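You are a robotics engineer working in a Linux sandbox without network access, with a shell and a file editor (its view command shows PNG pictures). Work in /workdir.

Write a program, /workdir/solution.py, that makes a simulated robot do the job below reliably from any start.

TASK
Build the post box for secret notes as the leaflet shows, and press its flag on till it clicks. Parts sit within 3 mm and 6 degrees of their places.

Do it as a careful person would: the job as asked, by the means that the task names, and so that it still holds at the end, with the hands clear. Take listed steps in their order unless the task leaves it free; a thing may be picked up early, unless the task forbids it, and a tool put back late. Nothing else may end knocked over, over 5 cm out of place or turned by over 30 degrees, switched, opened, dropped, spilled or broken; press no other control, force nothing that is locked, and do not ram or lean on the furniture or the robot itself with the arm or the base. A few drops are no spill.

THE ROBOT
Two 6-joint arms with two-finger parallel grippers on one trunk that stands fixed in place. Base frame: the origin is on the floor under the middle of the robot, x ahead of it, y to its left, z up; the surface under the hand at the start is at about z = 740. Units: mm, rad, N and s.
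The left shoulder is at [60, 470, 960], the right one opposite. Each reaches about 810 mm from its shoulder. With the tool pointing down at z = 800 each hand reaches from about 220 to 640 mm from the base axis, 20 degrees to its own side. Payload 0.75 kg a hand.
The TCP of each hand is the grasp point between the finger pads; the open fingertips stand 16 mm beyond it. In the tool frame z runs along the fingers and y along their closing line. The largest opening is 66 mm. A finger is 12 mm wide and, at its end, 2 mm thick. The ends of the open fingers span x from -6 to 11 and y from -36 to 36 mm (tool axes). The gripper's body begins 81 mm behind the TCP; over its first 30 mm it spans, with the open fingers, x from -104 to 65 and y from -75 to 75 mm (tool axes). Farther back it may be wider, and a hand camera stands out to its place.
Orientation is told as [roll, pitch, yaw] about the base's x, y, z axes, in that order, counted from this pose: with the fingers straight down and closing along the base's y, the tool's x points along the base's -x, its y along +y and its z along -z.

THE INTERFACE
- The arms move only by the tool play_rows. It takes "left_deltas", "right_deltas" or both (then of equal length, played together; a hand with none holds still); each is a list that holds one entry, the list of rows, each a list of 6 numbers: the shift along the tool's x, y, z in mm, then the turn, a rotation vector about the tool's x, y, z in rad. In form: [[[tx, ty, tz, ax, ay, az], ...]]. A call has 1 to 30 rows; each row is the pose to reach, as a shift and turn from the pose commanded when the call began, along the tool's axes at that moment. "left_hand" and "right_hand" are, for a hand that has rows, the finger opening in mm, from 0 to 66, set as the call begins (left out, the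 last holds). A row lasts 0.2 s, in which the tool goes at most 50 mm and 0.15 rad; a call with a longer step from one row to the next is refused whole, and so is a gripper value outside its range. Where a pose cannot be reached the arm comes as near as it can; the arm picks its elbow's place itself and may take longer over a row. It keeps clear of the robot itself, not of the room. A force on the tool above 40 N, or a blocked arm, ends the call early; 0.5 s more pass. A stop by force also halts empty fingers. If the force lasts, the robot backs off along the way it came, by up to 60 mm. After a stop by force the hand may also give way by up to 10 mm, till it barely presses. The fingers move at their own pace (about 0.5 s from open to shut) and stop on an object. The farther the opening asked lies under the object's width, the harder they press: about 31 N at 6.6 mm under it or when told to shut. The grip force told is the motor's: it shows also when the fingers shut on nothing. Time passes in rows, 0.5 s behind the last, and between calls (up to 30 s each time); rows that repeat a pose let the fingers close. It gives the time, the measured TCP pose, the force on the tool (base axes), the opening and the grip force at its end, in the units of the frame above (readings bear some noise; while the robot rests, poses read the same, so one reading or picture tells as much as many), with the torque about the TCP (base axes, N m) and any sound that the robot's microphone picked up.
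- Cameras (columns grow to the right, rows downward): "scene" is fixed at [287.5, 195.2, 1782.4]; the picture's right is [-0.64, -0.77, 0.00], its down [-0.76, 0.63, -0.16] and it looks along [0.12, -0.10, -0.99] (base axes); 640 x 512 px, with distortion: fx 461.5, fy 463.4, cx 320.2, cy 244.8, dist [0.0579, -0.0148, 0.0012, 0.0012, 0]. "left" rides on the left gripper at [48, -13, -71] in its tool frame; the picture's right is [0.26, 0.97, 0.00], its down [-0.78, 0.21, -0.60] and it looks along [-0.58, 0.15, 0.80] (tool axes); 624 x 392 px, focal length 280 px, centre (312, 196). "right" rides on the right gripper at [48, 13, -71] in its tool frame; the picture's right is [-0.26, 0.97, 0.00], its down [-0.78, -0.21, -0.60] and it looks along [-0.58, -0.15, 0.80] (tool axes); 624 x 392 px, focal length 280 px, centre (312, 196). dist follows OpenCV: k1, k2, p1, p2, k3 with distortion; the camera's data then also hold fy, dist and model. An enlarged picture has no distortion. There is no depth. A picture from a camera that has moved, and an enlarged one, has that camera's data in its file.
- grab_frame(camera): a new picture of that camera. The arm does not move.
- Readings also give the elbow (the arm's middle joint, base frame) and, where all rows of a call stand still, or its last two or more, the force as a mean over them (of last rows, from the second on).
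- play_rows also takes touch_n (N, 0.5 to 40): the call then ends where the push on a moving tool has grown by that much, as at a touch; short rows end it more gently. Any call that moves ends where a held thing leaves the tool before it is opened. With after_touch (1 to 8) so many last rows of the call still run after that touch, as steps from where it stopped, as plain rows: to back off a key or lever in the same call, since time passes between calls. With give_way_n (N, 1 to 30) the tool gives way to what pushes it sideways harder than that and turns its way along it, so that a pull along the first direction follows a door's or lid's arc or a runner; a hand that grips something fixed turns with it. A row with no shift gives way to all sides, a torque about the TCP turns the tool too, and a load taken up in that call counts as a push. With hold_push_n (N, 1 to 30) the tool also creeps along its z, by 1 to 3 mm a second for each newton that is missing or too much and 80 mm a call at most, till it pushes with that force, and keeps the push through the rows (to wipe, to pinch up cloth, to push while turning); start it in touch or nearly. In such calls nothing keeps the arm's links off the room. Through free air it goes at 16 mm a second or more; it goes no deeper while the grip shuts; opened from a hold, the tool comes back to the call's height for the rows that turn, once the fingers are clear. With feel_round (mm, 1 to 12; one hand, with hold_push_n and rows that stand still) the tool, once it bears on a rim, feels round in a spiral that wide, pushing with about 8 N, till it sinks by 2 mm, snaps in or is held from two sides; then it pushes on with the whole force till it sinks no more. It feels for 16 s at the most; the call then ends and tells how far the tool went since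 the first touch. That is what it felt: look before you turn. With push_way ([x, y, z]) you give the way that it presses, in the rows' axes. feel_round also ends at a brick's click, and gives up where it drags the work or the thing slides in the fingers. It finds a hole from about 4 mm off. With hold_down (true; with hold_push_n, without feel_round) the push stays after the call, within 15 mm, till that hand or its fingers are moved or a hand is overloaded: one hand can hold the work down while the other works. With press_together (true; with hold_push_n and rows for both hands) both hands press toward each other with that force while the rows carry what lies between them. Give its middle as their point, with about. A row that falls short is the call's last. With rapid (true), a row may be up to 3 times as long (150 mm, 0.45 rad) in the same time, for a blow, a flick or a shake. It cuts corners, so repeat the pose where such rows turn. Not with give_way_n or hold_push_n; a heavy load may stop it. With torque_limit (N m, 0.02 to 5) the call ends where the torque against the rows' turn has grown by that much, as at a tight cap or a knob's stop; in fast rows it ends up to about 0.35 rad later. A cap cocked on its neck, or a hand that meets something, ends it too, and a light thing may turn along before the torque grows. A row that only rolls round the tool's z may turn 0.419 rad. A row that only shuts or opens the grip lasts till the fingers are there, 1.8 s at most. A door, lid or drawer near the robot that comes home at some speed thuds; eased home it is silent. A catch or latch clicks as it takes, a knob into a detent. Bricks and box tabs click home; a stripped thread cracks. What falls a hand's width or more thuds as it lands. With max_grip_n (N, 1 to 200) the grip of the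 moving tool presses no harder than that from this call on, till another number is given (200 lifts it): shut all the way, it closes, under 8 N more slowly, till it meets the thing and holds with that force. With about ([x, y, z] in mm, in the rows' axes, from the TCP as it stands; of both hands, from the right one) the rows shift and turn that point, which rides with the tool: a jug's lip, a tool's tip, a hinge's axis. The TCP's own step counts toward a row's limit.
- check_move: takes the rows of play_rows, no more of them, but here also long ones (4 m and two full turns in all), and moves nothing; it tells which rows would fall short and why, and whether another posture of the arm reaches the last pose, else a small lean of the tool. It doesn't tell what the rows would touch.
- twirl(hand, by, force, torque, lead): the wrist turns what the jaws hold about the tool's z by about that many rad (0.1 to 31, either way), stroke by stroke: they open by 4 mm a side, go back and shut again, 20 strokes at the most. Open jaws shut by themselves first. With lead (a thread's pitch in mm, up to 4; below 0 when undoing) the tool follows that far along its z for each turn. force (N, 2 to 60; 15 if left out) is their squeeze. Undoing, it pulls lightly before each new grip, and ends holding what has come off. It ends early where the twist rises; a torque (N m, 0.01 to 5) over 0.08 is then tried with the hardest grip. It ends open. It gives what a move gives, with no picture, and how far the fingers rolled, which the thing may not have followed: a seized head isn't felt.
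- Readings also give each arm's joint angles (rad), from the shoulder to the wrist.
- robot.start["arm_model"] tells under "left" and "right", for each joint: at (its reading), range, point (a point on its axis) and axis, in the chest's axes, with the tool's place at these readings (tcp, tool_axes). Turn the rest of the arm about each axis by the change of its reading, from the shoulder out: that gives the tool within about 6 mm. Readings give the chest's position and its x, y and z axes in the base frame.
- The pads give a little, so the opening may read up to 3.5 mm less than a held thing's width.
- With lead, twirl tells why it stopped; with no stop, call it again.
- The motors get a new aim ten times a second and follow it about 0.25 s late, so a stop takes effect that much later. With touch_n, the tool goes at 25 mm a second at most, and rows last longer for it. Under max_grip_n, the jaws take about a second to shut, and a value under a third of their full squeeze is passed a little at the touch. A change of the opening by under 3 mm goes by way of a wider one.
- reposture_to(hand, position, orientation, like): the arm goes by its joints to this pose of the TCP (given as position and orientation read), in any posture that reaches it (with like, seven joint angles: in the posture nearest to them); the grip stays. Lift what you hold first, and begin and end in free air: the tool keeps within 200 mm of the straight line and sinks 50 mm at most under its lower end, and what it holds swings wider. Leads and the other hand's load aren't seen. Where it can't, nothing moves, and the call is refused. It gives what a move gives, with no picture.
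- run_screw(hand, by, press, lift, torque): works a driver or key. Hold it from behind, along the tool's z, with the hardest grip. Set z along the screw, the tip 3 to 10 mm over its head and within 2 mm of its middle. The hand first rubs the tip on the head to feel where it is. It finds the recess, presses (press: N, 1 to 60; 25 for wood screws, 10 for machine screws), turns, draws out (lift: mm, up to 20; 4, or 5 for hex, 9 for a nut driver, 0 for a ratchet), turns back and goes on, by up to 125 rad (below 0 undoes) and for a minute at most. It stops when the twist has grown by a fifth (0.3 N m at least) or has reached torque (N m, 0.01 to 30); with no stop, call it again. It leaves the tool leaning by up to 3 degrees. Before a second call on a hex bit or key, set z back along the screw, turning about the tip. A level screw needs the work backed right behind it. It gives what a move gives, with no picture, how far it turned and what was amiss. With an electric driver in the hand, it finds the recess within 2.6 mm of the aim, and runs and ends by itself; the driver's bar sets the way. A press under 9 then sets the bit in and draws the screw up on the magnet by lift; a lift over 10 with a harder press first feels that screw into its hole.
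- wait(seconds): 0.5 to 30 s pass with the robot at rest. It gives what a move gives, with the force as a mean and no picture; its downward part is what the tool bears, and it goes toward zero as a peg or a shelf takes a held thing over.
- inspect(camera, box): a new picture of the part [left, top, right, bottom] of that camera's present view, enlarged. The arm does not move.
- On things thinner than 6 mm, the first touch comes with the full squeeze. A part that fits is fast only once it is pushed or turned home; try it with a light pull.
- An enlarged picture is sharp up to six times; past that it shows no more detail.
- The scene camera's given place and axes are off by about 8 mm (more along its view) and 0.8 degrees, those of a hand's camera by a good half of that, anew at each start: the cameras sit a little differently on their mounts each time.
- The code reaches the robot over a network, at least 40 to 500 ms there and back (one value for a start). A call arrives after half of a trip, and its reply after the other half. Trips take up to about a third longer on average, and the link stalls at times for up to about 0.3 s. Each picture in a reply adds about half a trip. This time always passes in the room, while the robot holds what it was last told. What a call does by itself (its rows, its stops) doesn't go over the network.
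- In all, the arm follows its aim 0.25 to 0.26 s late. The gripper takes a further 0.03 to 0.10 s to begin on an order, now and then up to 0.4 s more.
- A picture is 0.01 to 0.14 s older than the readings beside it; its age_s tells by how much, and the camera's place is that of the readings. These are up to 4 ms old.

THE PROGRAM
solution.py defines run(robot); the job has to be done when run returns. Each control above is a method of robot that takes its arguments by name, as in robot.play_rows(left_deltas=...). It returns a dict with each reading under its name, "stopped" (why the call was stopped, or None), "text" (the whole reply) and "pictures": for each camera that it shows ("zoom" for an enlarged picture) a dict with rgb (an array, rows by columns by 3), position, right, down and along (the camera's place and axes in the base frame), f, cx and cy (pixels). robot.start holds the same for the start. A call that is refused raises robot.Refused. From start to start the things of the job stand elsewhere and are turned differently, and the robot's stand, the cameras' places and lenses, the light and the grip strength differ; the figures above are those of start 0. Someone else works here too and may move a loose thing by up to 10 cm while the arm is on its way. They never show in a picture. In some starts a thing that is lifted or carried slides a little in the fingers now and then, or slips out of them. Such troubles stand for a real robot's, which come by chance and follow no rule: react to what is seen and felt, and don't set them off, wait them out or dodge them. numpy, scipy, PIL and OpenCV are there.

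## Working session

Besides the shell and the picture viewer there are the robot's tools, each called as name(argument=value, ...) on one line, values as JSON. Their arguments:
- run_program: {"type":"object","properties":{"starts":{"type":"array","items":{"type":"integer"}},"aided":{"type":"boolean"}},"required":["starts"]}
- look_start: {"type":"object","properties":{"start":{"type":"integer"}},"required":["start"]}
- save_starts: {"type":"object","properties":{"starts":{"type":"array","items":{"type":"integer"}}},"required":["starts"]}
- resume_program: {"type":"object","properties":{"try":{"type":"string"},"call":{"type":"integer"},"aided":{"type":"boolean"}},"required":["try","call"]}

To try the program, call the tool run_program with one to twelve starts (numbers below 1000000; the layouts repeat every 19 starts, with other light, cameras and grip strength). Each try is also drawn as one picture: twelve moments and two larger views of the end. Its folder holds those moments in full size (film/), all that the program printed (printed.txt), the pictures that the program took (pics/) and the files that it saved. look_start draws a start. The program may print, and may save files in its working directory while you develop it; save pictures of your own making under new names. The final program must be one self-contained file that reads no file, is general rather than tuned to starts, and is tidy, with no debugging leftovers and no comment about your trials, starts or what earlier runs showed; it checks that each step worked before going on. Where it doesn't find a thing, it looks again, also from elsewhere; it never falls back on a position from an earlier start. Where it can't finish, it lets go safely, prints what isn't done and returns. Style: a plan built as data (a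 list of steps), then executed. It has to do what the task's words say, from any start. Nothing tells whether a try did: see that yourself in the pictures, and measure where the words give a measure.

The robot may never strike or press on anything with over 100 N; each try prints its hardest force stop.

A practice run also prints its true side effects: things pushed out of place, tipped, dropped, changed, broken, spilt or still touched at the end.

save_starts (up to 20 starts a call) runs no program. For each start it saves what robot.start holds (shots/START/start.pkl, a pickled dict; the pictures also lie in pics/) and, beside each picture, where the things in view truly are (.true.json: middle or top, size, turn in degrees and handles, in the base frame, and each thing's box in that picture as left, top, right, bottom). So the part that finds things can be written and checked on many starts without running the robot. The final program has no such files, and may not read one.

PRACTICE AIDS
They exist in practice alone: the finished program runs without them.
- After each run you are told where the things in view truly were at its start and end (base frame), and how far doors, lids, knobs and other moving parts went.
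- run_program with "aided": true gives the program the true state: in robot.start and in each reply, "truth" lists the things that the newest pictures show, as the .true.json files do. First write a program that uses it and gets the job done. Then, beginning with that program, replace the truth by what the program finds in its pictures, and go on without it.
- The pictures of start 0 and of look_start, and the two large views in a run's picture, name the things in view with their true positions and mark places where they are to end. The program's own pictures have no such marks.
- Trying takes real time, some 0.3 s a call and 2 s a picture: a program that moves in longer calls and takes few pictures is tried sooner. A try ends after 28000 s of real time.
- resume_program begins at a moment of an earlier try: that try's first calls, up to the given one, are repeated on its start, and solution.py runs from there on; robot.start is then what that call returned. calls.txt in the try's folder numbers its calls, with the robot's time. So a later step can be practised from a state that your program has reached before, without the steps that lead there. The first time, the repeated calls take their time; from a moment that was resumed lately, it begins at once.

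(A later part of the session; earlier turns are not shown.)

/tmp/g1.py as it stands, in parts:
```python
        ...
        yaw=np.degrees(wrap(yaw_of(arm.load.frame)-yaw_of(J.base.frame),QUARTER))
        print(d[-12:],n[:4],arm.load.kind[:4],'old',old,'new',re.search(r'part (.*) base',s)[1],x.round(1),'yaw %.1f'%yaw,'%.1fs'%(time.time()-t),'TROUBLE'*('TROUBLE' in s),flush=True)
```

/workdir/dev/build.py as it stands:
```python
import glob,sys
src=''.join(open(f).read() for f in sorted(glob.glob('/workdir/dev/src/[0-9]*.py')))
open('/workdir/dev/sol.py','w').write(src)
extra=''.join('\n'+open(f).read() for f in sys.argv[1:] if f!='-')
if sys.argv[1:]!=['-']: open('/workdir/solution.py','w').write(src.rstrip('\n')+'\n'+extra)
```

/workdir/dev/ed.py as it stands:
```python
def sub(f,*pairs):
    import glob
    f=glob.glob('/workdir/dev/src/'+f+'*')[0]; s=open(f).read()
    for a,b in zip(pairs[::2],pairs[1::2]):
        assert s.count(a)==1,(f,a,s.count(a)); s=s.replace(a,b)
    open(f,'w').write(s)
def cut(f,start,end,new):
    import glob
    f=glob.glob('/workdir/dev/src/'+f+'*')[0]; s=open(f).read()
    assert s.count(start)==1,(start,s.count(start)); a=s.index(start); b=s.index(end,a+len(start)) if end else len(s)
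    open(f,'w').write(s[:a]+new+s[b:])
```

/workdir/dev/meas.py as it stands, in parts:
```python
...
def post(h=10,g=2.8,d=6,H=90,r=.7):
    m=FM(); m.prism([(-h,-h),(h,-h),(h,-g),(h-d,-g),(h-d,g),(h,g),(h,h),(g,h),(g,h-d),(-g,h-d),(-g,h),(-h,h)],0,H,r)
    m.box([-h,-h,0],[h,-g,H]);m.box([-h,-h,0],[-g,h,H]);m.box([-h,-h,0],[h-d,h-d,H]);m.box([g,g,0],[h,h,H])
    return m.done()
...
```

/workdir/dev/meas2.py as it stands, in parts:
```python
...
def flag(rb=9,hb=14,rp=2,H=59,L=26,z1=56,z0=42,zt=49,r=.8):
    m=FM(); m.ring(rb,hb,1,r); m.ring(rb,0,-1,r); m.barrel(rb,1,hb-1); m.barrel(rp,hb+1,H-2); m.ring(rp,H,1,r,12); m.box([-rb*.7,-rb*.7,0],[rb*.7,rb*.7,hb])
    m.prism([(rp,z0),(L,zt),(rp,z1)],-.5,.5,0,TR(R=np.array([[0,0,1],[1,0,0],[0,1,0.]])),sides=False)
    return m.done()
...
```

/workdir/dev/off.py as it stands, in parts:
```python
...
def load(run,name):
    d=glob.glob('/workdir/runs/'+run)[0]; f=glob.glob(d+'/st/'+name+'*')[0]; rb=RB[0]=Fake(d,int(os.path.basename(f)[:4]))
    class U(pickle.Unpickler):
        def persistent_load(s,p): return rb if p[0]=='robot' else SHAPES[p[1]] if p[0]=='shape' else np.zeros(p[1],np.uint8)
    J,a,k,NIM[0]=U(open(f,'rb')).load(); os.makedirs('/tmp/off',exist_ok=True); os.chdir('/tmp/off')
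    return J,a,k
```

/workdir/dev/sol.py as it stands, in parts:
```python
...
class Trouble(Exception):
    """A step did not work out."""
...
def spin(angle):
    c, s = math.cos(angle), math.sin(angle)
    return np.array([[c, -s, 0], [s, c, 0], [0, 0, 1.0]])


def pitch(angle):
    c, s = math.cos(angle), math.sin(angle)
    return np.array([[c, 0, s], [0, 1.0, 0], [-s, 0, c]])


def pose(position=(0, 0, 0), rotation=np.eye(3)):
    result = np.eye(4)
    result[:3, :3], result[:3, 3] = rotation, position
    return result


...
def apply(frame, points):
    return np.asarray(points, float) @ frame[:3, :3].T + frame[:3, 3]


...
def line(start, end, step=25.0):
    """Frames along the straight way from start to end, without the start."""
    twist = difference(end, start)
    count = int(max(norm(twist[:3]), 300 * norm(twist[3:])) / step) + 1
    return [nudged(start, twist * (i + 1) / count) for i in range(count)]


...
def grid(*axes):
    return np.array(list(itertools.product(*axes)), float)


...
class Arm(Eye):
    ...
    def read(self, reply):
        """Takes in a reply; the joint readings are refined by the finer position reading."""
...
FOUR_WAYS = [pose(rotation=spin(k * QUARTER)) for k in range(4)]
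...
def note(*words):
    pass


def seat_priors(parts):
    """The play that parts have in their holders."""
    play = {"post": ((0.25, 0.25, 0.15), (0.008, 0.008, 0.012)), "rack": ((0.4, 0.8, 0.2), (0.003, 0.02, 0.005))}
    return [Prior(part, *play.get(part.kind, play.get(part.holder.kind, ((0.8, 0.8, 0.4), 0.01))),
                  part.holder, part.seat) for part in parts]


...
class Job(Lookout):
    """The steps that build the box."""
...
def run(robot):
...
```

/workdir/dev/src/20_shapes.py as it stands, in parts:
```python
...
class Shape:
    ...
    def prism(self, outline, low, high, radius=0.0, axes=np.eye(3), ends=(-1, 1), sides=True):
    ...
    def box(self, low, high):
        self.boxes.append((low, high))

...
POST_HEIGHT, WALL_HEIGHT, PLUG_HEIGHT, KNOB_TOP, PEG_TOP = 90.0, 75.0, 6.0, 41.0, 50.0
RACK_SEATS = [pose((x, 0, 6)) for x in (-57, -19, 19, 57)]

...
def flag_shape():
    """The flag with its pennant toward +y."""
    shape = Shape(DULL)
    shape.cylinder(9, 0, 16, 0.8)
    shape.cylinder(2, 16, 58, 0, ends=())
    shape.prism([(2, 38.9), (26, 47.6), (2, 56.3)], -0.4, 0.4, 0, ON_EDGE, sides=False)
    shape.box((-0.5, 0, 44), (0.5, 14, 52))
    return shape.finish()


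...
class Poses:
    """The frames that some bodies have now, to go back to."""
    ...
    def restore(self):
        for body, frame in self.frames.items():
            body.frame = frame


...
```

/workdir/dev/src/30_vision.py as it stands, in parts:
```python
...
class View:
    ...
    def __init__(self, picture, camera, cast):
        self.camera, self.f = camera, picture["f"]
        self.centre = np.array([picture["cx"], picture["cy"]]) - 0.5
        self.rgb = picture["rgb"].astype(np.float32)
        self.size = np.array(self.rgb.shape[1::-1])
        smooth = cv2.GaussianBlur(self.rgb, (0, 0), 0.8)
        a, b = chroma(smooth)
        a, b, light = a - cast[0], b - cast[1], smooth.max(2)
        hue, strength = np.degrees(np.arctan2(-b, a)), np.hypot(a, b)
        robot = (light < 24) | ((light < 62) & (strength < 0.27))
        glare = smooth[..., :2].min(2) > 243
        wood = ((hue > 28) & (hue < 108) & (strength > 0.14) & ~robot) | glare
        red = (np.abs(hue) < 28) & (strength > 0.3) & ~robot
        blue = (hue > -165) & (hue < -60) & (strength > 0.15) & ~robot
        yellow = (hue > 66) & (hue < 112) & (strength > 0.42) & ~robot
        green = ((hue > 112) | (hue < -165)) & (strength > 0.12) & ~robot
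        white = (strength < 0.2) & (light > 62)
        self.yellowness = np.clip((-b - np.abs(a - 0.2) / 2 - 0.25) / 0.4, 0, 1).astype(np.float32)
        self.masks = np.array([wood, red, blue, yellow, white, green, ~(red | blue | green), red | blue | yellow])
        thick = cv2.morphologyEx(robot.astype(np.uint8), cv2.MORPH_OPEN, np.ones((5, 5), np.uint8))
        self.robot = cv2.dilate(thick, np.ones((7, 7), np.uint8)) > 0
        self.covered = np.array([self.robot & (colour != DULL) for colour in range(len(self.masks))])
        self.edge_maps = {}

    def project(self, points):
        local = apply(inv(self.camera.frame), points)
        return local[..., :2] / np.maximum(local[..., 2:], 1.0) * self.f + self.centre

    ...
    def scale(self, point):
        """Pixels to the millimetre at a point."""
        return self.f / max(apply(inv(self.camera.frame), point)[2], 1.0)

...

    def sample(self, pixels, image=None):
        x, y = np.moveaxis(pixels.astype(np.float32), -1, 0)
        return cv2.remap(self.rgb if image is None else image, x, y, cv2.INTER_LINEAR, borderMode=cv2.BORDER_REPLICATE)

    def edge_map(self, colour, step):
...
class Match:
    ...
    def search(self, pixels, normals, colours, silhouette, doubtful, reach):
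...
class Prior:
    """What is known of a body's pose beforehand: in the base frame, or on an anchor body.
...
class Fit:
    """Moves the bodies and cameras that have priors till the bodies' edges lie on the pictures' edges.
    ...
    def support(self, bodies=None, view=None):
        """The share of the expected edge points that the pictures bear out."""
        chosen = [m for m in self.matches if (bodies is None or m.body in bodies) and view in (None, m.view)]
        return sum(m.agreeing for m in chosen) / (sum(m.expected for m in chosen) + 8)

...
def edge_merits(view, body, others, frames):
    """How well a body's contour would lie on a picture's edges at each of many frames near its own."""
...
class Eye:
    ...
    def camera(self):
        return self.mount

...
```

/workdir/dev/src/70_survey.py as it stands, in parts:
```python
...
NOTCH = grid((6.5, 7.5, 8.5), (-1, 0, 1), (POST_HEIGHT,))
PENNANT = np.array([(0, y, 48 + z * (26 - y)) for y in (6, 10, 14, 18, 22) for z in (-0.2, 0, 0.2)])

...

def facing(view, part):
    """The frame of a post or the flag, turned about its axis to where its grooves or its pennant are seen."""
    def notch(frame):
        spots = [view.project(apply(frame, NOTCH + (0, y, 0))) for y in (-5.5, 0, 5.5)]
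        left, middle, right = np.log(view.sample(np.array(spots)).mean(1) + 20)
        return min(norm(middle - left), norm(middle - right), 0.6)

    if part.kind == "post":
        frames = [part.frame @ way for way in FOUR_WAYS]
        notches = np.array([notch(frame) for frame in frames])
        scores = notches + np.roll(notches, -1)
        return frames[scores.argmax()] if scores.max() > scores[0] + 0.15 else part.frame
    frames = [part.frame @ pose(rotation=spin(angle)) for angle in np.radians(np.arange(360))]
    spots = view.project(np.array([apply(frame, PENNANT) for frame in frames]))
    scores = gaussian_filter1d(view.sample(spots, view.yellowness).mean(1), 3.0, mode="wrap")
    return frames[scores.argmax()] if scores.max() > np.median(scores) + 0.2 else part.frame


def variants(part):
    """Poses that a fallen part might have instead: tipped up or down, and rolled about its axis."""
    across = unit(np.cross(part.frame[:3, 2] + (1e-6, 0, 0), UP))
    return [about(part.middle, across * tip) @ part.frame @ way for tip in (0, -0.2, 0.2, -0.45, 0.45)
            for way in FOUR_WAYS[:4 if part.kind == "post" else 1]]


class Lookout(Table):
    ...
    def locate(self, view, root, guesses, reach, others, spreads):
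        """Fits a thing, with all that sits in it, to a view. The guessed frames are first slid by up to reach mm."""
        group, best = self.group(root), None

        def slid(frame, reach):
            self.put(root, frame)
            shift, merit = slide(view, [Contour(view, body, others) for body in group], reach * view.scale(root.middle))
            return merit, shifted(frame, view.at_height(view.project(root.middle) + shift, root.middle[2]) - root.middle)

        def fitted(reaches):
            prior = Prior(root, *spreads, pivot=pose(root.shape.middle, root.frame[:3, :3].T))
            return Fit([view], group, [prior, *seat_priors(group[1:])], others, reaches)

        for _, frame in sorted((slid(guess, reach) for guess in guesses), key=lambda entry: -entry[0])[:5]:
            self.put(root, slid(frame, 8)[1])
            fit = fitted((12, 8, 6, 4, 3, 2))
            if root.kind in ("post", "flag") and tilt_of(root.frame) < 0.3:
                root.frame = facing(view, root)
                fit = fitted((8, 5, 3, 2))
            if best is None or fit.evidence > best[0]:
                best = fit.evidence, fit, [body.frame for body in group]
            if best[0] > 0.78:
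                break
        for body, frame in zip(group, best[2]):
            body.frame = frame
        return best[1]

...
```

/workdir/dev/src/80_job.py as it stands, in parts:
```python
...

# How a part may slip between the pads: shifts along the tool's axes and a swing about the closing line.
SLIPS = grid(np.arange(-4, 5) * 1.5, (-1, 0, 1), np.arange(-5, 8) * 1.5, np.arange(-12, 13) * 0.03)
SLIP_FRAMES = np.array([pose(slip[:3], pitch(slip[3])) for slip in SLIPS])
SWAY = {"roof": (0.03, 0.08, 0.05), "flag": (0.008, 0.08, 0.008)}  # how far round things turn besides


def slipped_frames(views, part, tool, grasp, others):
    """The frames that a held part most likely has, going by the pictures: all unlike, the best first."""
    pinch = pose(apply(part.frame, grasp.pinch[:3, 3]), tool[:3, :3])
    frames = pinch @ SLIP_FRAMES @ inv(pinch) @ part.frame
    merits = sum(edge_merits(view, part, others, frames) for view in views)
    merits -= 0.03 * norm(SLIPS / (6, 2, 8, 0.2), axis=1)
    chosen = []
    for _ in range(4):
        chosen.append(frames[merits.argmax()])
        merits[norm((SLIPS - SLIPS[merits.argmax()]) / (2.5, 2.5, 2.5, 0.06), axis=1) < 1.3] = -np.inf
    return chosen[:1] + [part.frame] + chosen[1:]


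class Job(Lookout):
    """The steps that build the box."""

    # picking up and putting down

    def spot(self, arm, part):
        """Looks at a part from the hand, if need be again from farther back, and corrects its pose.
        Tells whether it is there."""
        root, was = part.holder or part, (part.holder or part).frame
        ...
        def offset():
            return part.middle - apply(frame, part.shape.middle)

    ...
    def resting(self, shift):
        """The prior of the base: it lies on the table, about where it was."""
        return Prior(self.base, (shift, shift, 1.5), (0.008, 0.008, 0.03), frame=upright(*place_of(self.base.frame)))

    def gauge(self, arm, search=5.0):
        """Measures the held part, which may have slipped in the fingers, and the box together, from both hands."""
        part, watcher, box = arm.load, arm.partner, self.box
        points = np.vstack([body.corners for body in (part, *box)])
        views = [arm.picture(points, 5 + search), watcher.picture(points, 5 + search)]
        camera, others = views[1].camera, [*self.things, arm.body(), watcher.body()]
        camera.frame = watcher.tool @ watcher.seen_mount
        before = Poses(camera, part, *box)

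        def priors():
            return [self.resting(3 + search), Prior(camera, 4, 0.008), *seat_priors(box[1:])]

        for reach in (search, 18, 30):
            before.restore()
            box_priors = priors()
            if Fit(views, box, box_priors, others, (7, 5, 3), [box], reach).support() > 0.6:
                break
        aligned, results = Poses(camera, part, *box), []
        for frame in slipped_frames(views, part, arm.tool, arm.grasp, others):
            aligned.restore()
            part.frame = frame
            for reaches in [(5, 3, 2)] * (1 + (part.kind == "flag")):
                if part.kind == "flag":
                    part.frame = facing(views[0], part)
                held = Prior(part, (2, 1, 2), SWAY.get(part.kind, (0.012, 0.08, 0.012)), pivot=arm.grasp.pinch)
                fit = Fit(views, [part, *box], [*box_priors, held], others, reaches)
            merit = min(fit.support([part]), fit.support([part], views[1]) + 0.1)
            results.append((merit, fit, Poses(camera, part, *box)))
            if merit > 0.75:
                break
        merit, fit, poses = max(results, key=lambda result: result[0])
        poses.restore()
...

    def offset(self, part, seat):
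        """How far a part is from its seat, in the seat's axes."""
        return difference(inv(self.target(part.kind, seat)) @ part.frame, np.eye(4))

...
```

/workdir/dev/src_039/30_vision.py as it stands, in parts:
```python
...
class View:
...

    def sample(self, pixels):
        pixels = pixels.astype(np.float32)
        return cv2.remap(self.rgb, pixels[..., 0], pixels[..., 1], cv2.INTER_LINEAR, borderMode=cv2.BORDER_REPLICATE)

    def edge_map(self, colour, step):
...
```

```bash
cd /workdir/dev; python - <<'E'
from ed import *
cut('70','def facing(view, part):','def variants(part):','''def grooves_facing(view, post):
    """The frame of a post, turned about its axis to where its grooves are seen."""
    def notch(frame):
        spots = [view.project(apply(frame, NOTCH + (0, y, 0))) for y in (-5.5, 0, 5.5)]
        left, middle, right = np.log(view.sample(np.array(spots)).mean(1) + 20)
        return min(norm(middle - left), norm(middle - right), 0.6)

    frames = [post.frame @ way for way in FOUR_WAYS]
    notches = np.array([notch(frame) for frame in frames])
    scores = notches + np.roll(notches, -1)
    return frames[scores.argmax()] if scores.max() > scores[0] + 0.15 else post.frame


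def pennant_facing(view, flag, most=180):
    """The frame of the flag, turned about its axis by up to most degrees till its pennant covers the most yellow."""
    gains = view.yellowness - np.where(view.robot, 0.2, 0.35)

    def gain(frame):
        hull = cv2.convexHull(np.round(view.project(apply(frame, PENNANT)) * 16).astype(np.int32))
        return gains[cv2.fillConvexPoly(np.zeros(gains.shape, np.uint8), hull, 1, cv2.LINE_8, 4) > 0].sum()

    frames = [flag.frame @ pose(rotation=spin(angle)) for angle in np.radians(np.arange(-most, most))]
    scores = gaussian_filter1d([gain(frame) for frame in frames], 1.5) / view.scale(flag.middle) ** 2
    note("pennant", scores.max().round(1), scores[most].round(1), scores.argmax() - most)
    return frames[scores.argmax()] if scores.max() > 3 else flag.frame


''')
sub('70','''PENNANT = np.array([(0, y, 48 + z * (26 - y)) for y in (6, 10, 14, 18, 22) for z in (-0.2, 0, 0.2)])''',
'''PENNANT = np.array([(x, y, z) for x in (-0.5, 0.5) for y, z in PENNANT_OUTLINE])''',
'''root.frame = facing(view, root)''','''root.frame = (grooves_facing if root.kind == "post" else pennant_facing)(view, root)''')
sub('20','''shape.prism([(2, 38.9), (26, 47.6), (2, 56.3)], -0.4''','''shape.prism(PENNANT_OUTLINE, -0.4''',
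'''RACK_SEATS =''','''PENNANT_OUTLINE = [(2, 38.9), (26, 47.6), (2, 56.3)]
RACK_SEATS =''')
sub('80','facing(views[0], part)','pennant_facing(views[0], part, 35)')
sub('30','''    def sample(self, pixels, image=None):
        x, y = np.moveaxis(pixels.astype(np.float32), -1, 0)
        return cv2.remap(self.rgb if image is None else image, x, y, cv2.INTER_LINEAR, borderMode=cv2.BORDER_REPLICATE)
''','''    def sample(self, pixels):
        pixels = pixels.astype(np.float32)
        return cv2.remap(self.rgb, pixels[..., 0], pixels[..., 1], cv2.INTER_LINEAR, borderMode=cv2.BORDER_REPLICATE)
''',''' / 0.4, 0, 1).astype(np.float32)''',''' / 0.4, 0, 1)''')
E
python build.py -; sed -i "s/'TROUBLE'\*('TROUBLE' in s)/'TROUBLE'*('TROUBLE' in s),re.findall('pennant (.*)',s)[:2]/" /tmp/g1.py
cat > /tmp/pr.py <<'E'
exec(open('/workdir/dev/off.py').read())
import cProfile,pstats
J,a,k=load('039_start150','0788_gauge')
cProfile.run('J.gauge(*a,**k)','/tmp/prof'); pstats.Stats('/tmp/prof').sort_stats('cumtime').print_stats(14)
E
python /tmp/pr.py | cut -c1-140 | tail -22
(python /tmp/g1.py flag 039_start15[0-4] > /tmp/o1 &  python /tmp/g1.py flag 039_start15[5-9] > /tmp/o2; wait); cat /tmp/o1 /tmp/o2 | sed 's/  */ /g; s/039_start//'
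```

```text
         1503631 function calls (1503628 primitive calls) in 7.022 seconds

   Ordered by: cumulative time
   List reduced from 305 to 14 due to restriction <14>

   ncalls  tottime  percall  cumtime  percall filename:lineno(function)
        1    0.000    0.000    7.022    7.022 {built-in method builtins.exec}
        1    0.002    0.002    7.022    7.022 <string>:1(<module>)
        1    0.001    0.001    7.019    7.019 sol:1909(gauge)
       11    0.009    0.001    6.020    0.547 sol:549(__init__)
      980    0.056    0.000    3.781    0.004 sol:492(__init__)
     1024    0.200    0.000    3.262    0.003 sol:468(__init__)
     9614    0.035    0.000    2.039    0.000 sol:357(hides)
    10638    0.821    0.000    1.875    0.000 sol:214(hides)
    77375    1.810    0.000    1.810    0.000 {method 'reduce' of 'numpy.ufunc' objects}
      565    0.701    0.001    1.589    0.003 sol:445(edge_map)
        2    0.012    0.006    1.398    0.699 sol:618(slide)
       69    0.160    0.002    0.747    0.011 sol:571(step)
     1024    0.101    0.000    0.601    0.001 sol:199(outline)


150 0788 flag old [0.73, 0.67] new [0.71, 0.67] box [0.83, 0.84] (5, 12) [ 1.5 1. 1.6 -0.1 2.7 0. ] yaw 0.4 9.9s ['40.1 31.3 3', '44.7 34.4 -3']
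150 0794 flag old [0.78, 0.6] new [0.75, 0.65] box [0.84, 0.86] (3, 5.0) [-0.2 0. -0.5 -1.2 2.3 -2.8] yaw 3.2 10.2s ['47.0 47.0 0', '46.7 46.7 0']
150 0801 flag old [0.69, 0.7] new [0.69, 0.7] box [0.85, 0.86] (1, 5.0) [-0.1 -0.1 0.6 -0.1 0.9 0. ] yaw -0.1 5.1s ['46.1 46.1 0', '46.4 46.4 0']
151 0447 flag old [0.76, 0.74] new [0.75, 0.74] box [0.86, 0.82] (1, 12) [-0.7 -0.1 1.8 -0. -0.3 0.2] yaw -0.3 4.0s ['-7.5 -17.1 -13', '-7.6 -17.2 -13']
151 0453 flag old [0.85, 0.66] new [0.78, 0.72] box [0.81, 0.85] (1, 5.0) [-0. 0.1 0.2 0.1 -0.1 0.2] yaw -0.3 4.5s ['-7.5 -18.8 -13', '-7.5 -18.8 -13']
151 0460 flag old [0.79, 0.72] new [0.77, 0.72] box [0.77, 0.82] (1, 5.0) [ 0. -0.1 -0.2 -0. -0.7 0.1] yaw 0.1 4.4s ['-8.2 -21.7 -13', '-8.4 -22.0 -13']
152 0575 flag old [0.21, 0.58] new [0.62, 0.76] box [0.85, 0.85] (1, 12) [ 0.7 -0.5 2.1 -0.7 -1.3 -3. ] yaw 3.4 3.6s ['41.8 39.5 3', '40.9 40.9 0']
152 0581 flag old [0.56, 0.77] new [0.43, 0.61] box [0.8, 0.87] (5, 5.0) [ 2.2 -1.1 -8.9 0. -9.5 -0. ] yaw -0.2 8.6s ['3.9 -23.7 34', '17.1 5.3 12']
152 0587 flag old [0.56, 0.69] new [0.65, 0.75] box [0.81, 0.88] (1, 5.0) [-0.1 0.4 0.3 -0.7 0.5 -2.9] yaw 2.9 4.0s ['44.6 39.9 3', '44.8 44.8 0']
153 0473 flag old [0.46, 0.57] new [0.67, 0.78] box [0.8, 0.84] (2, 12) [-0.9 0.1 0.6 0.1 -1. 0. ] yaw 0.5 4.8s ['79.8 75.6 5', '83.6 81.0 -3']
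153 0479 flag old [0.51, 0.62] new [0.61, 0.68] box [0.77, 0.86] (5, 5.0) [-1.4 0.2 -0. 0.9 9.4 1. ] yaw -1.0 8.0s ['67.4 58.6 7', '83.5 71.9 -8']
153 0486 flag old [0.57, 0.56] new [0.66, 0.68] box [0.75, 0.86] (1, 5.0) [-1.7 0.2 -0.1 0. 10.8 -1. ] yaw 1.0 3.5s ['83.4 78.0 5', '87.2 83.6 -4']
153 0490 flag old [0.44, 0.33] new [0.72, 0.58] box [0.59, 0.85] (5, 5.0) [-1.7 -0.3 -1.3 -0.2 12.5 -3. ] yaw 2.7 8.2s ['88.0 84.7 3', '97.1 97.1 0']
153 0497 flag old [0.5, 0.23] new [0.7, 0.69] box [0.84, 0.83] (5, 5.0) [-5.2 1.2 -3.3 0.5 24.1 -3.1] yaw 3.2 7.6s ['8.6 -51.8 34', '12.6 12.6 1']
153 0509 flag old [0.47, 0.28] new [0.74, 0.67] box [0.82, 0.86] (3, 12) [-4.5 1. -0.9 0.4 20.3 -9. ] yaw 8.7 5.5s ['42.8 -1.7 27', '46.8 46.0 -2']
153 0578 flag old [0.32, 0.3] new [0.62, 0.68] box [0.85, 0.86] (5, 12) [-0.1 0.1 0.3 2.1 -2.3 17.9] yaw -18.6 8.7s ['67.2 25.2 -12', '74.9 74.4 1']
153 0586 flag old [0.47, 0.46] new [0.37, 0.33] box [0.74, 0.83] (5, 5.0) [-0.2 -0.1 -0.6 0. 3.9 -0. ] yaw -0.0 8.0s ['-12.2 -21.6 11', '-12.2 -24.5 11']
153 0590 flag old [0.52, 0.41] new [0.52, 0.41] box [0.85, 0.87] (5, 5.0) [-2.9 1.3 9.1 -0.4 -1.1 -0.2] yaw 0.4 7.8s ['-12.4 -26.3 16', '-12.7 -24.5 15']
153 0597 flag old [0.64, 0.53] new [0.24, 0.32] box [0.82, 0.84] (5, 5.0) [0. 0. 0. 0. 0. 0.] yaw 0.0 7.5s TROUBLE ['35.6 -6.3 -28', '19.9 19.6 1']
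153 0603 flag old [0.65, 0.53] new [0.62, 0.55] box [0.86, 0.86] (5, 5.0) [-0.1 0.2 0.4 2.8 0.3 14.6] yaw -15.3 8.3s ['15.4 -18.7 -35', '53.7 20.6 -25']
153 0610 flag old [0.61, 0.67] new [0.69, 0.68] box [0.81, 0.86] (2, 5.0) [ 0.1 -0.1 0.1 3.4 -0.9 13.6] yaw -14.1 4.8s ['96.8 15.0 -16', '110.1 110.1 0']
153 0617 flag old [0.61, 0.59] new [0.78, 0.66] box [0.85, 0.87] (2, 5.0) [-0.1 0.2 0.3 3.3 -1.8 13.5] yaw -14.3 4.9s ['112.0 35.8 -17', '113.3 112.6 1']
154 0532 flag old [0.83, 0.71] new [0.76, 0.68] box [0.74, 0.81] (1, 12) [-0.5 0.8 1.6 -1.3 -0.5 -6.8] yaw 7.0 6.1s ['58.9 57.7 3', '61.6 60.0 4']
154 0539 flag old [0.85, 0.74] new [0.73, 0.69] box [0.81, 0.8] (1, 5.0) [-0.1 -0.1 0.1 -0.9 -0.9 -4.8] yaw 4.9 4.9s ['92.7 90.6 4', '93.6 93.3 1']
154 0545 flag old [0.79, 0.82] new [0.77, 0.7] box [0.85, 0.82] (1, 5.0) [-0.1 0. 0.1 -1.1 -0.6 -5.8] yaw 6.0 3.0s ['63.2 60.4 6', '64.5 64.5 0']
155 0478 flag old [0.35, 0.68] new [0.76, 0.76] box [0.82, 0.8] (1, 12) [-0.7 0.9 4.4 1.1 2.4 1.8] yaw -1.7 5.0s ['29.2 29.2 0', '29.8 26.5 -2']
155 0484 flag old [0.47, 0.74] new [0.44, 0.65] box [0.68, 0.82] (5, 5.0) [-0.3 0.6 0.3 0.4 0.8 -0.1] yaw -0.1 11.8s ['-6.8 -37.6 26', '-6.5 -37.9 25']
155 0491 flag old [0.37, 0.79] new [0.43, 0.76] box [0.7, 0.82] (5, 5.0) [-1.2 0.7 -0.3 0.7 1.6 -0.2] yaw 0.3 9.8s ['1.4 -37.7 26', '-2.4 -38.7 25']
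155 0499 flag old [0.18, 0.69] new [0.76, 0.72] box [0.81, 0.81] (3, 5.0) [ 3.8 -2.3 0.8 0.3 -0.5 -0.1] yaw -0.3 5.4s ['14.6 -15.6 9', '17.4 15.3 -2']
155 0506 flag old [0.39, 0.69] new [0.46, 0.68] box [0.71, 0.8] (5, 5.0) [-0. -0.5 -0. 0.4 0.4 -0.1] yaw 0.4 7.9s ['-4.8 -38.6 24', '-4.7 -38.9 24']
155 0513 flag old [0.29, 0.77] new [0.36, 0.76] box [0.75, 0.8] (5, 5.0) [-0.1 0.3 0.1 0.5 0.2 -0.1] yaw -0.0 8.7s ['-5.4 -38.8 25', '-3.2 -38.6 26']
155 0520 flag old [0.64, 0.6] new [0.38, 0.8] box [0.72, 0.83] (5, 5.0) [-3.4 0.9 0.2 -0.2 -0.7 -0. ] yaw -0.2 8.2s ['9.2 -26.0 11', '19.0 12.1 -5']
156 0451 flag old [0.73, 0.76] new [0.67, 0.73] box [0.78, 0.76] (2, 12) [-1.7 0.1 0.7 -2.4 -1.1 -5.5] yaw 6.1 4.9s ['84.7 82.9 3', '78.7 77.5 3']
156 0457 flag old [0.69, 0.76] new [0.66, 0.8] box [0.8, 0.79] (3, 5.0) [ 0.1 -0.1 0.3 -2.1 0.8 -4.3] yaw 4.6 6.5s ['71.7 67.2 8', '72.4 72.3 -2']
156 0464 flag old [0.72, 0.72] new [0.7, 0.81] box [0.8, 0.78] (1, 5.0) [ 0. -0.1 0.1 -1.7 0.2 -3.5] yaw 4.0 4.1s ['70.7 69.0 3', '68.8 68.7 1']
157 0567 flag old [0.65, 0.5] new [0.72, 0.67] box [0.87, 0.84] (1, 12) [ 0.4 -0.1 0.8 -0. 0.8 0.2] yaw 0.2 4.7s ['1.5 1.4 -1', '1.7 1.7 -1']
157 0573 flag old [0.77, 0.73] new [0.8, 0.7] box [0.79, 0.87] (1, 5.0) [ 0.3 0.3 -0.2 0.3 -8.2 0.3] yaw -0.2 4.2s ['-0.6 -3.8 -3', '-1.2 -2.1 -1']
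157 0580 flag old [0.78, 0.64] new [0.78, 0.67] box [0.88, 0.89] (5, 5.0) [ 0.2 0.1 -0.2 0.1 -1.4 0.2] yaw -0.5 8.8s ['-2.4 -3.6 -2', '-2.3 -3.0 -1']
157 0584 flag old [0.86, 0.55] new [0.86, 0.55] box [0.87, 0.86] (5, 5.0) [-0. -0. -0.3 0.2 -0.1 0.3] yaw -0.4 9.6s ['-1.8 -2.6 -1', '-1.8 -2.5 -1']
157 0592 flag old [0.75, 0.66] new [0.72, 0.69] box [0.9, 0.85] (3, 5.0) [-0.3 -0.1 0.6 0.1 4. 1.1] yaw -1.2 5.7s ['3.9 3.9 0', '4.0 4.0 0']
157 0599 flag old [0.77, 0.65] new [0.77, 0.65] box [0.86, 0.87] (5, 5.0) [ 0.2 0. -0.1 -0.1 -0.1 -0.2] yaw 0.4 10.0s ['3.8 3.8 0', '5.3 5.3 0']
158 0474 flag old [0.7, 0.69] new [0.73, 0.67] box [0.84, 0.85] (3, 12) [ 0.8 0.4 -0.8 0.4 0.4 0.9] yaw -0.5 5.6s ['28.6 16.7 4', '32.7 20.5 -3']
158 0480 flag old [0.67, 0.65] new [0.67, 0.71] box [0.86, 0.85] (5, 5.0) [ 0.1 -0.1 -0.1 0.2 0.5 -1.1] yaw 1.1 8.6s ['30.9 26.1 2', '31.1 29.2 -1']
158 0486 flag old [0.62, 0.72] new [0.61, 0.75] box [0.79, 0.87] (2, 5.0) [-0. -0.2 -0. 0.3 0.3 -1.1] yaw 1.3 4.9s ['28.9 22.2 3', '30.4 25.9 -2']
159 0560 flag old [0.74, 0.69] new [0.7, 0.69] box [0.83, 0.81] (1, 12) [-2.7 -0.2 0.7 -0.4 -0.2 -0. ] yaw -0.0 3.8s ['6.2 6.2 0', '7.5 7.5 0']
159 0566 flag old [0.59, 0.71] new [0.69, 0.71] box [0.73, 0.79] (1, 5.0) [-0.7 -0. 0.6 2.1 1.1 4.5] yaw -5.1 4.7s ['6.4 -0.5 -7', '5.0 2.8 2']
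159 0572 flag old [0.48, 0.56] new [0.45, 0.56] box [0.72, 0.84] (5, 5.0) [ 0.3 -0.1 0. -0.1 -0.4 -0. ] yaw -0.1 9.6s ['-0.9 -5.9 -5', '1.1 -6.9 -7']
```

```bash
cd /workdir/dev; python - <<'E'
from ed import *
cut('80','# How a part may slip between','class Job(Lookout):','''# How a part may slip between the pads: shifts along the tool's axes and a swing about the closing line.
SLIPS = grid(np.arange(-5, 6) * 1.5, (-1, 0, 1), np.arange(-4, 9) * 1.5, np.arange(-12, 13) * 0.03)
SLIP_FRAMES = np.array([pose(slip[:3], pitch(slip[3])) for slip in SLIPS])
SWAY = {"roof": (0.03, 0.08, 0.05), "flag": (0.008, 0.08, 0.02)}  # round things may also turn in the fingers


def slipped_frames(views, arm, others):
    """The few frames that the held part most likely has, going by the pictures."""
    frames = arm.tool @ inv(arm.grasp.frame) @ arm.grasp.pinch @ SLIP_FRAMES @ inv(arm.grasp.pinch)
    merits = sum(edge_merits(view, arm.load, others, frames) for view in views)
    merits -= 0.03 * norm(SLIPS / (6, 2, 8, 0.2), axis=1)
    for _ in range(4):
        yield frames[merits.argmax()]
        merits[norm((SLIPS - SLIPS[merits.argmax()]) / (2.5, 2.5, 2.5, 0.06), axis=1) < 1.3] = -np.inf


''')
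cut('80','''        def priors():
            return [self.resting''','''    def offset(self, part, seat):''','''        priors = [self.resting(3 + search), Prior(camera, 4, 0.008), *seat_priors(box[1:])]
        for reach in (search, 18, 30):
            before.restore()
            if Fit(views, box, priors, others, (7, 4), [box], reach).support() > 0.6:
                break

        def held():
            if part.kind == "flag":
                part.frame = pennant_facing(views[0], part, 30)
            return Prior(part, (2, 1, 2), SWAY.get(part.kind, (0.012, 0.08, 0.012)), pivot=arm.grasp.pinch)

        def merit(fit):
            return min(fit.support([part]), fit.support([part], views[1]) + 0.1)

        results = []
        for part.frame in [part.frame, *slipped_frames(views, arm, others)]:
            results.append((merit(Fit(views, [part], [held()], others, (6, 4, 3, 2))), part.frame))
        results.append((results[0][0] + 0.03, results[0][1]))
        part.frame = max(results, key=lambda result: result[0])[1]
        fit = Fit(views, [part, *box], [*priors, held()], others, (4, 3, 2))
        note(fit, "gauge", part, box, [round(r[0], 2) for r in results[:5]], reach)
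        if min(merit(fit), fit.support(box)) <= 0.35:
            before.restore()
            raise Trouble(f"can't make out the {part.kind} at the box")
        watcher.seen_mount, arm.grip = inv(watcher.tool) @ camera.frame, inv(arm.tool) @ part.frame

''')
sub('80','''        before = Poses(camera, part, *box)

''','''        before = Poses(camera, part, *box)
''')
E
python build.py -
(python /tmp/g1.py flag 039_start15[0-4] > /tmp/o1 &  python /tmp/g1.py flag 039_start15[5-9] > /tmp/o2; wait); cat /tmp/o1 /tmp/o2 | sed 's/  */ /g; s/039_start//; s/ flag//; s/box \[[^]]*\]//; s/s \[.*//'
```

```text
150 0788 old [0.73, 0.67] new [0.71, 0.64]  ([0.62, 0.74, 0.65, 0.74, 0.5], 12) [ 1.5 1. 1.6 -0.1 2.7 -0.2] yaw 0.6 4.7
150 0794 old [0.78, 0.6] new [0.71, 0.63]  ([0.68, 0.69, 0.72, 0.61, 0.67], 5.0) [-0.2 0. -0.5 -0.9 1.6 -1.8] yaw 2.1 4.3
150 0801 old [0.69, 0.7] new [0.69, 0.7]  ([0.77, 0.76, 0.72, 0.61, 0.72], 5.0) [-0.1 -0. 0.7 -0.1 0.9 0. ] yaw -0.2 3.1
151 0447 old [0.76, 0.74] new [0.7, 0.72]  ([0.76, 0.75, 0.74, 0.77, 0.78], 12) [-0.8 -0.1 1.8 -0. -0.4 0.4] yaw -0.4 3.6
151 0453 old [0.85, 0.66] new [0.77, 0.7]  ([0.81, 0.76, 0.78, 0.67, 0.77], 5.0) [-0.1 0.1 0.2 0.1 -0.1 0.3] yaw -0.4 3.5
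151 0460 old [0.79, 0.72] new [0.76, 0.72]  ([0.78, 0.78, 0.78, 0.8, 0.75], 5.0) [ 0. -0.1 -0.2 0. -0.8 0. ] yaw 0.2 3.9
152 0575 old [0.21, 0.58] new [0.56, 0.73]  ([0.79, 0.74, 0.75, 0.44, 0.67], 12) [ 0.7 -0.5 2.1 0. -1.3 -2.1] yaw 2.3 3.2
152 0581 old [0.56, 0.77] new [0.67, 0.72]  ([0.43, 0.76, 0.74, 0.7, 0.5], 5.0) [ 1.3 7.2 3.4 -0.9 -1.6 -3.9] yaw 3.8 4.0
152 0587 old [0.56, 0.69] new [0.65, 0.75]  ([0.76, 0.76, 0.71, 0.35, 0.78], 5.0) [-0.1 0.4 0.3 -0.7 0.4 -2.4] yaw 2.4 3.7
153 0473 old [0.46, 0.57] new [0.38, 0.74]  ([0.59, 0.56, 0.65, 0.57, 0.61], 12) [-1.1 -0.2 0.6 0.2 -1.4 -1.9] yaw 2.4 3.2
153 0479 old [0.51, 0.62] new [0.69, 0.64]  ([0.61, 0.78, 0.67, 0.82, 0.72], 5.0) [-1.6 0. 0.2 -0.6 10.5 -2.8] yaw 2.8 3.2
153 0486 old [0.57, 0.56] new [0.66, 0.68]  ([0.56, 0.79, 0.71, 0.41, 0.44], 5.0) [-1.7 0.2 -0.1 0. 10.8 -1. ] yaw 0.9 3.2
153 0490 old [0.44, 0.33] new [0.56, 0.52]  ([0.47, 0.56, 0.61, 0.62, 0.33], 5.0) [-2.2 -0.2 -0.9 0.9 15.5 1.7] yaw -2.0 2.9
153 0497 old [0.5, 0.23] new [0.66, 0.68]  ([0.39, 0.75, 0.69, 0.32, 0.77], 5.0) [-5.4 1.4 -2.8 0.7 24.2 -2.2] yaw 2.6 2.9
153 0509 old [0.47, 0.28] new [0.71, 0.72]  ([0.38, 0.8, 0.72, 0.37, 0.47], 12) [-5.3 1.1 -0.5 0.3 25.8 2.5] yaw -2.7 3.1
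153 0578 old [0.32, 0.3] new [0.58, 0.66]  ([0.69, 0.68, 0.75, 0.37, 0.59], 12) [-0.5 -0. 0.3 2.3 -1.2 14.5] yaw -15.3 3.3
153 0586 old [0.47, 0.46] new [0.5, 0.4]  ([0.39, 0.42, 0.48, 0.38, 0.41], 5.0) [ 6.9 0.4 17.8 11.7 0.5 43.1] yaw -44.6 3.3
153 0590 old [0.52, 0.41] new [0.76, 0.69]  ([0.42, 0.46, 0.79, 0.51, 0.75], 5.0) [-8.8 3.4 2.2 2.9 2.1 12.3] yaw -12.6 2.7
153 0597 old [0.64, 0.53] new [0.58, 0.54]  ([0.24, 0.67, 0.61, 0.29, 0.59], 5.0) [-10.7 2.8 3. 3.3 4.9 9.9] yaw -10.3 2.9
153 0603 old [0.65, 0.53] new [0.62, 0.61]  ([0.62, 0.33, 0.33, 0.68, 0.39], 5.0) [-0. 0.5 0.6 2.8 -2. 19. ] yaw -19.6 2.9
153 0610 old [0.61, 0.67] new [0.64, 0.68]  ([0.7, 0.69, 0.36, 0.41, 0.29], 5.0) [ 0.2 -0.1 0.2 3.3 -0.8 14.1] yaw -14.5 2.9
153 0617 old [0.61, 0.59] new [0.73, 0.66]  ([0.77, 0.7, 0.57, 0.41, 0.72], 5.0) [-0.1 0.2 0.3 3.3 -1.5 13. ] yaw -13.7 3.0
154 0532 old [0.83, 0.71] new [0.76, 0.68]  ([0.74, 0.77, 0.77, 0.7, 0.67], 12) [-0.5 0.8 1.6 -1.4 -0.5 -7.3] yaw 7.5 3.1
154 0539 old [0.85, 0.74] new [0.76, 0.72]  ([0.79, 0.85, 0.65, 0.62, 0.58], 5.0) [-0. -0.1 0. -0.7 -0.7 -3.6] yaw 3.7 3.0
154 0545 old [0.79, 0.82] new [0.77, 0.7]  ([0.78, 0.83, 0.8, 0.8, 0.57], 5.0) [-0. 0. 0.1 -1.1 -0.6 -5.5] yaw 5.7 2.6
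155 0478 old [0.35, 0.68] new [0.78, 0.78]  ([0.42, 0.85, 0.86, 0.79, 0.54], 12) [-0.7 0.9 4.4 1. 2.4 1.3] yaw -1.1 4.4
155 0484 old [0.47, 0.74] new [0.73, 0.75]  ([0.61, 0.7, 0.82, 0.65, 0.58], 5.0) [ 6.5 -5.1 2.7 1.3 1. 1.3] yaw -1.7 4.7
155 0491 old [0.37, 0.79] new [0.65, 0.71]  ([0.68, 0.76, 0.63, 0.77, 0.62], 5.0) [ 4.9 -4.2 1.7 0.7 0.4 1.5] yaw -1.3 3.2
155 0499 old [0.18, 0.69] new [0.8, 0.7]  ([0.63, 0.8, 0.78, 0.68, 0.46], 5.0) [ 3.8 -2.3 0.6 0.3 -1. 1.5] yaw -1.8 3.3
155 0506 old [0.39, 0.69] new [0.64, 0.83]  ([0.69, 0.8, 0.83, 0.52, 0.62], 5.0) [ 7.3 -6.2 2.1 0.2 -1. 1.6] yaw -1.2 3.8
155 0513 old [0.29, 0.77] new [0.71, 0.64]  ([0.67, 0.73, 0.53, 0.78, 0.63], 5.0) [ 6. -4.6 1.9 -0.2 -1.4 1.8] yaw -1.8 3.4
155 0520 old [0.64, 0.6] new [0.41, 0.73]  ([0.62, 0.5, 0.56, 0.55, 0.52], 5.0) [ -1.4 -0.5 0.9 -5.6 -1.6 -19.7] yaw 20.1 3.0
156 0451 old [0.73, 0.76] new [0.69, 0.77]  ([0.72, 0.63, 0.72, 0.72, 0.45], 12) [-1.7 0.1 0.7 -4.1 -0.8 -8.8] yaw 9.7 4.0
156 0457 old [0.69, 0.76] new [0.56, 0.82]  ([0.7, 0.68, 0.74, 0.61, 0.59], 5.0) [-0.1 0.1 0. -2.2 0.9 -3.8] yaw 4.2 4.2
156 0464 old [0.72, 0.72] new [0.68, 0.79]  ([0.73, 0.66, 0.74, 0.53, 0.51], 5.0) [-0.3 0.1 0.1 -2.2 0.3 -3.9] yaw 4.5 3.3
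157 0567 old [0.65, 0.5] new [0.73, 0.67]  ([0.76, 0.77, 0.77, 0.53, 0.68], 12) [ 0.4 -0.1 0.8 -0. 0.8 0.4] yaw 0.0 4.3
157 0573 old [0.77, 0.73] new [0.82, 0.7]  ([0.67, 0.8, 0.8, 0.8, 0.74], 5.0) [ 0.3 0.3 -0.2 0.4 -8. 0.7] yaw -0.7 4.2
157 0580 old [0.78, 0.64] new [0.78, 0.64]  ([0.74, 0.74, 0.58, 0.74, 0.43], 5.0) [ 0.2 0.1 -0.2 0.2 -1.2 0.5] yaw -0.9 4.1
157 0584 old [0.86, 0.55] new [0.86, 0.55]  ([0.62, 0.65, 0.71, 0.46, 0.38], 5.0) [ 0. 0. -0.3 0.2 0. 0.6] yaw -0.6 4.0
157 0592 old [0.75, 0.66] new [0.73, 0.62]  ([0.72, 0.72, 0.72, 0.68, 0.45], 5.0) [-0. -0.1 0.5 -0. 0.5 -0.4] yaw 0.2 4.0
157 0599 old [0.77, 0.65] new [0.78, 0.58]  ([0.72, 0.74, 0.71, 0.66, 0.52], 5.0) [ 0.2 -0. -0.1 0.1 0.1 0.2] yaw 0.0 3.2
158 0474 old [0.7, 0.69] new [0.7, 0.69]  ([0.78, 0.8, 0.75, 0.66, 0.71], 12) [ 0.6 0.4 -0.2 0.1 0.8 -0.2] yaw 0.6 2.8
158 0480 old [0.67, 0.65] new [0.64, 0.63]  ([0.71, 0.74, 0.68, 0.61, 0.6], 5.0) [ 0. -0.1 0. 0.1 0.3 -1.3] yaw 1.4 2.8
158 0486 old [0.62, 0.72] new [0.59, 0.75]  ([0.74, 0.77, 0.75, 0.64, 0.66], 5.0) [-0.1 -0.2 0. 0.2 0.3 -1.4] yaw 1.7 2.7
159 0560 old [0.74, 0.69] new [0.73, 0.69]  ([0.77, 0.75, 0.5, 0.37, 0.8], 12) [-2.7 -0.2 0.7 -0.4 -0.1 -0.1] yaw 0.1 3.0
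159 0566 old [0.59, 0.71] new [0.64, 0.74]  ([0.73, 0.77, 0.42, 0.82, 0.33], 5.0) [-0.7 0.1 0.6 1.8 1. 4.4] yaw -4.9 2.8
159 0572 old [0.48, 0.56] new [0.53, 0.62]  ([0.59, 0.58, 0.3, 0.71, 0.56], 5.0) [ 0.3 -0.1 0. 3.1 -0.6 7.4] yaw -8.1 3.3
```

```bash
cd /workdir/dev; (timeout 560 python /tmp/g1.py all 039_start150 039_start152 039_start154 > /tmp/o1 &  timeout 560 python /tmp/g1.py all 039_start159 039_start156 039_start157 > /tmp/o2; wait); cat /tmp/o1 /tmp/o2 | grep -v flag | python -c "
import sys,re,numpy as np
D=[]
for l in sys.stdin:
    l=re.sub(' +',' ',l).replace('[ ','[')
    o=eval(re.search(r'old (\[.*?\])',l)[1]); n=eval(re.search(r'new (\[.*?\])',l)[1]); D.append(o+n)
    if min(n[0]-o[0],n[1]-o[1])<-0.07 or max(n[0]-o[0],n[1]-o[1])>0.1 or 'TROU' in l: print(l[9:].strip()[:170])
print(len(D),np.mean(D,0))
"
```

```text
150 0120 post old [0.6, 0.81] new [0.75, 0.83] box [0.85, 0.78] ([0.75, 0.72, 0.62, 0.84, 0.79], 12) [-0.3 0.9 -0.4 1. 0.9 0.2] yaw -0.7 2.2s []
150 0133 post old [0.59, 0.67] new [0.76, 0.68] box [0.85, 0.73] ([0.71, 0.55, 0.54, 0.6, 0.55], 5.0) [-0.5 0.4 0.7 -0.5 -0.5 -0.7] yaw 0.9 1.6s []
150 0156 post old [0.24, 0.42] new [0.78, 0.83] box [0.93, 0.86] ([0.85, 0.85, 0.66, 0.85, 0.49], 12) [0.7 0.3 0.4 0.7 -0.2 0.8] yaw -1.3 1.5s []
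150 0765 roof old [0.82, 0.8] new [0.55, 0.8] box [0.0, 0.82] ([0.67, 0.75, 0.73, 0.36, 0.52], 5.0) [0.7 -0.3 1.5 -0. -0.5 0.1] yaw -0.1 3.0s []
152 0150 post old [0.73, 0.89] new [0.65, 0.89] box [0.92, 0.9] ([0.86, 0.87, 0.8, 0.58, 0.48], 12) [0.1 -0.4 0.3 0.4 -0.3 0.3] yaw -0.6 1.6s []
152 0259 post old [0.64, 0.56] new [0.74, 0.78] box [0.85, 0.89] ([0.62, 0.78, 0.72, 0.64, 0.54], 12) [3.4 -0.5 7.6 -0.3 0.8 -0.2] yaw -0.2 2.7s []
152 0266 post old [0.67, 0.63] new [0.71, 0.81] box [0.84, 0.89] ([0.69, 0.8, 0.81, 0.67, 0.54], 5.0) [1.7 0.2 4.4 -0.1 -0.7 -0.3] yaw 0.5 2.6s []
152 0273 post old [0.64, 0.63] new [0.72, 0.8] box [0.82, 0.88] ([0.66, 0.8, 0.5, 0.51, 0.79], 5.0) [2.4 0. 5.3 -0.4 -0.6 -0.6] yaw 0.5 1.8s []
152 0455 blue old [0.73, 0.86] new [0.77, 0.77] box [0.92, 0.86] ([0.8, 0.8, 0.82, 0.84, 0.59], 12) [0.3 -0.1 -2. 0.2 -0.8 -0. ] yaw -0.2 3.7s []
154 0218 post old [0.81, 0.52] new [0.67, 0.65] box [0.91, 0.85] ([0.62, 0.62, 0.62, 0.66, 0.68], 5.0) [0.2 -0. -1.4 0. -0.5 -0.3] yaw 0.1 1.9s []
154 0340 blue old [0.43, 0.48] new [0.41, 0.35] box [0.87, 0.92] ([0.39, 0.51, 0.52, 0.49, 0.59], 5.0) [-0.7 -0.1 -0.4 -0.3 1. -0. ] yaw -0.0 3.1s []
154 0466 roof old [0.74, 0.83] new [0.35, 0.86] box [0.0, 0.9] ([0.59, 0.66, 0.36, 0.55, 0.43], 12) [-2.5 -1.3 -0.5 -0.1 0.4 0. ] yaw 0.1 3.6s []
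159 0098 post old [0.61, 0.55] new [0.83, 0.78] box [0.86, 0.9] ([0.64, 0.88, 0.88, 0.69, 0.72], 12) [2.1 -0.3 10.7 0. 2.9 0.2] yaw -0.4 2.5s []
159 0106 post old [0.68, 0.74] new [0.8, 0.8] box [0.88, 0.88] ([0.7, 0.87, 0.78, 0.73, 0.87], 5.0) [2. -0.1 7.8 -0.2 -0.5 0. ] yaw 0.2 1.2s []
159 0112 post old [0.59, 0.7] new [0.81, 0.67] box [0.88, 0.86] ([0.65, 0.59, 0.68, 0.77, 0.68], 5.0) [1.2 -0.1 5.2 -0.3 -0.2 -0.2] yaw 0.2 1.5s []
159 0116 post old [0.63, 0.63] new [0.8, 0.68] box [0.87, 0.87] ([0.66, 0.68, 0.69, 0.78, 0.72], 5.0) [1.4 0. 5.8 -0.2 0.2 -0.2] yaw 0.1 1.2s []
159 0128 post old [0.54, 0.58] new [0.74, 0.62] box [0.89, 0.86] ([0.56, 0.62, 0.62, 0.72, 0.66], 5.0) [1.7 -0.1 6.6 -1.1 0.8 -0. ] yaw 0.5 1.3s []
159 0135 post old [0.71, 0.64] new [0.86, 0.77] box [0.89, 0.85] ([0.69, 0.81, 0.39, 0.66, 0.81], 5.0) [1.8 0.1 7.3 0.3 -0.7 -0.4] yaw -0.5 1.4s []
159 0250 post old [0.25, 0.27] new [0.73, 0.77] box [0.93, 0.91] ([0.82, 0.72, 0.63, 0.59, 0.65], 12) [-0.6 -0.2 1.2 -0.2 0.5 -0.2] yaw -0.2 1.8s []
156 0170 post old [0.49, 0.86] new [0.82, 0.85] box [0.92, 0.87] ([0.69, 0.88, 0.76, 0.88, 0.73], 12) [0.3 0.1 5.6 0.1 1.4 0. ] yaw -0.5 2.0s []
156 0176 post old [0.7, 0.76] new [0.82, 0.83] box [0.91, 0.86] ([0.7, 0.77, 0.77, 0.76, 0.77], 5.0) [3.3 -1.2 3.4 -0.4 -0.9 0.9] yaw -0.7 2.6s []
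157 0173 post old [0.65, 0.82] new [0.81, 0.85] box [0.86, 0.91] ([0.87, 0.76, 0.49, 0.47, 0.38], 12) [-0.1 0.1 -0.2 0.3 -0.3 -0.2] yaw 0.1 1.4s []
157 0179 post old [0.83, 0.8] new [0.74, 0.79] box [0.82, 0.89] ([0.73, 0.75, 0.64, 0.59, 0.41], 5.0) [-0.5 0.1 -0.3 0.2 0. 0.2] yaw -0.3 2.2s []
157 0527 roof old [0.71, 0.76] new [0.61, 0.77] box [0.0, 0.87] ([0.49, 0.75, 0.5, 0.46, 0.48], 12) [-2.4 -0. 2.5 -0.2 -0.5 -0.2] yaw 0.1 7.7s []
193 [0.73036269 0.79341969 0.7426943  0.8038342 ]
```

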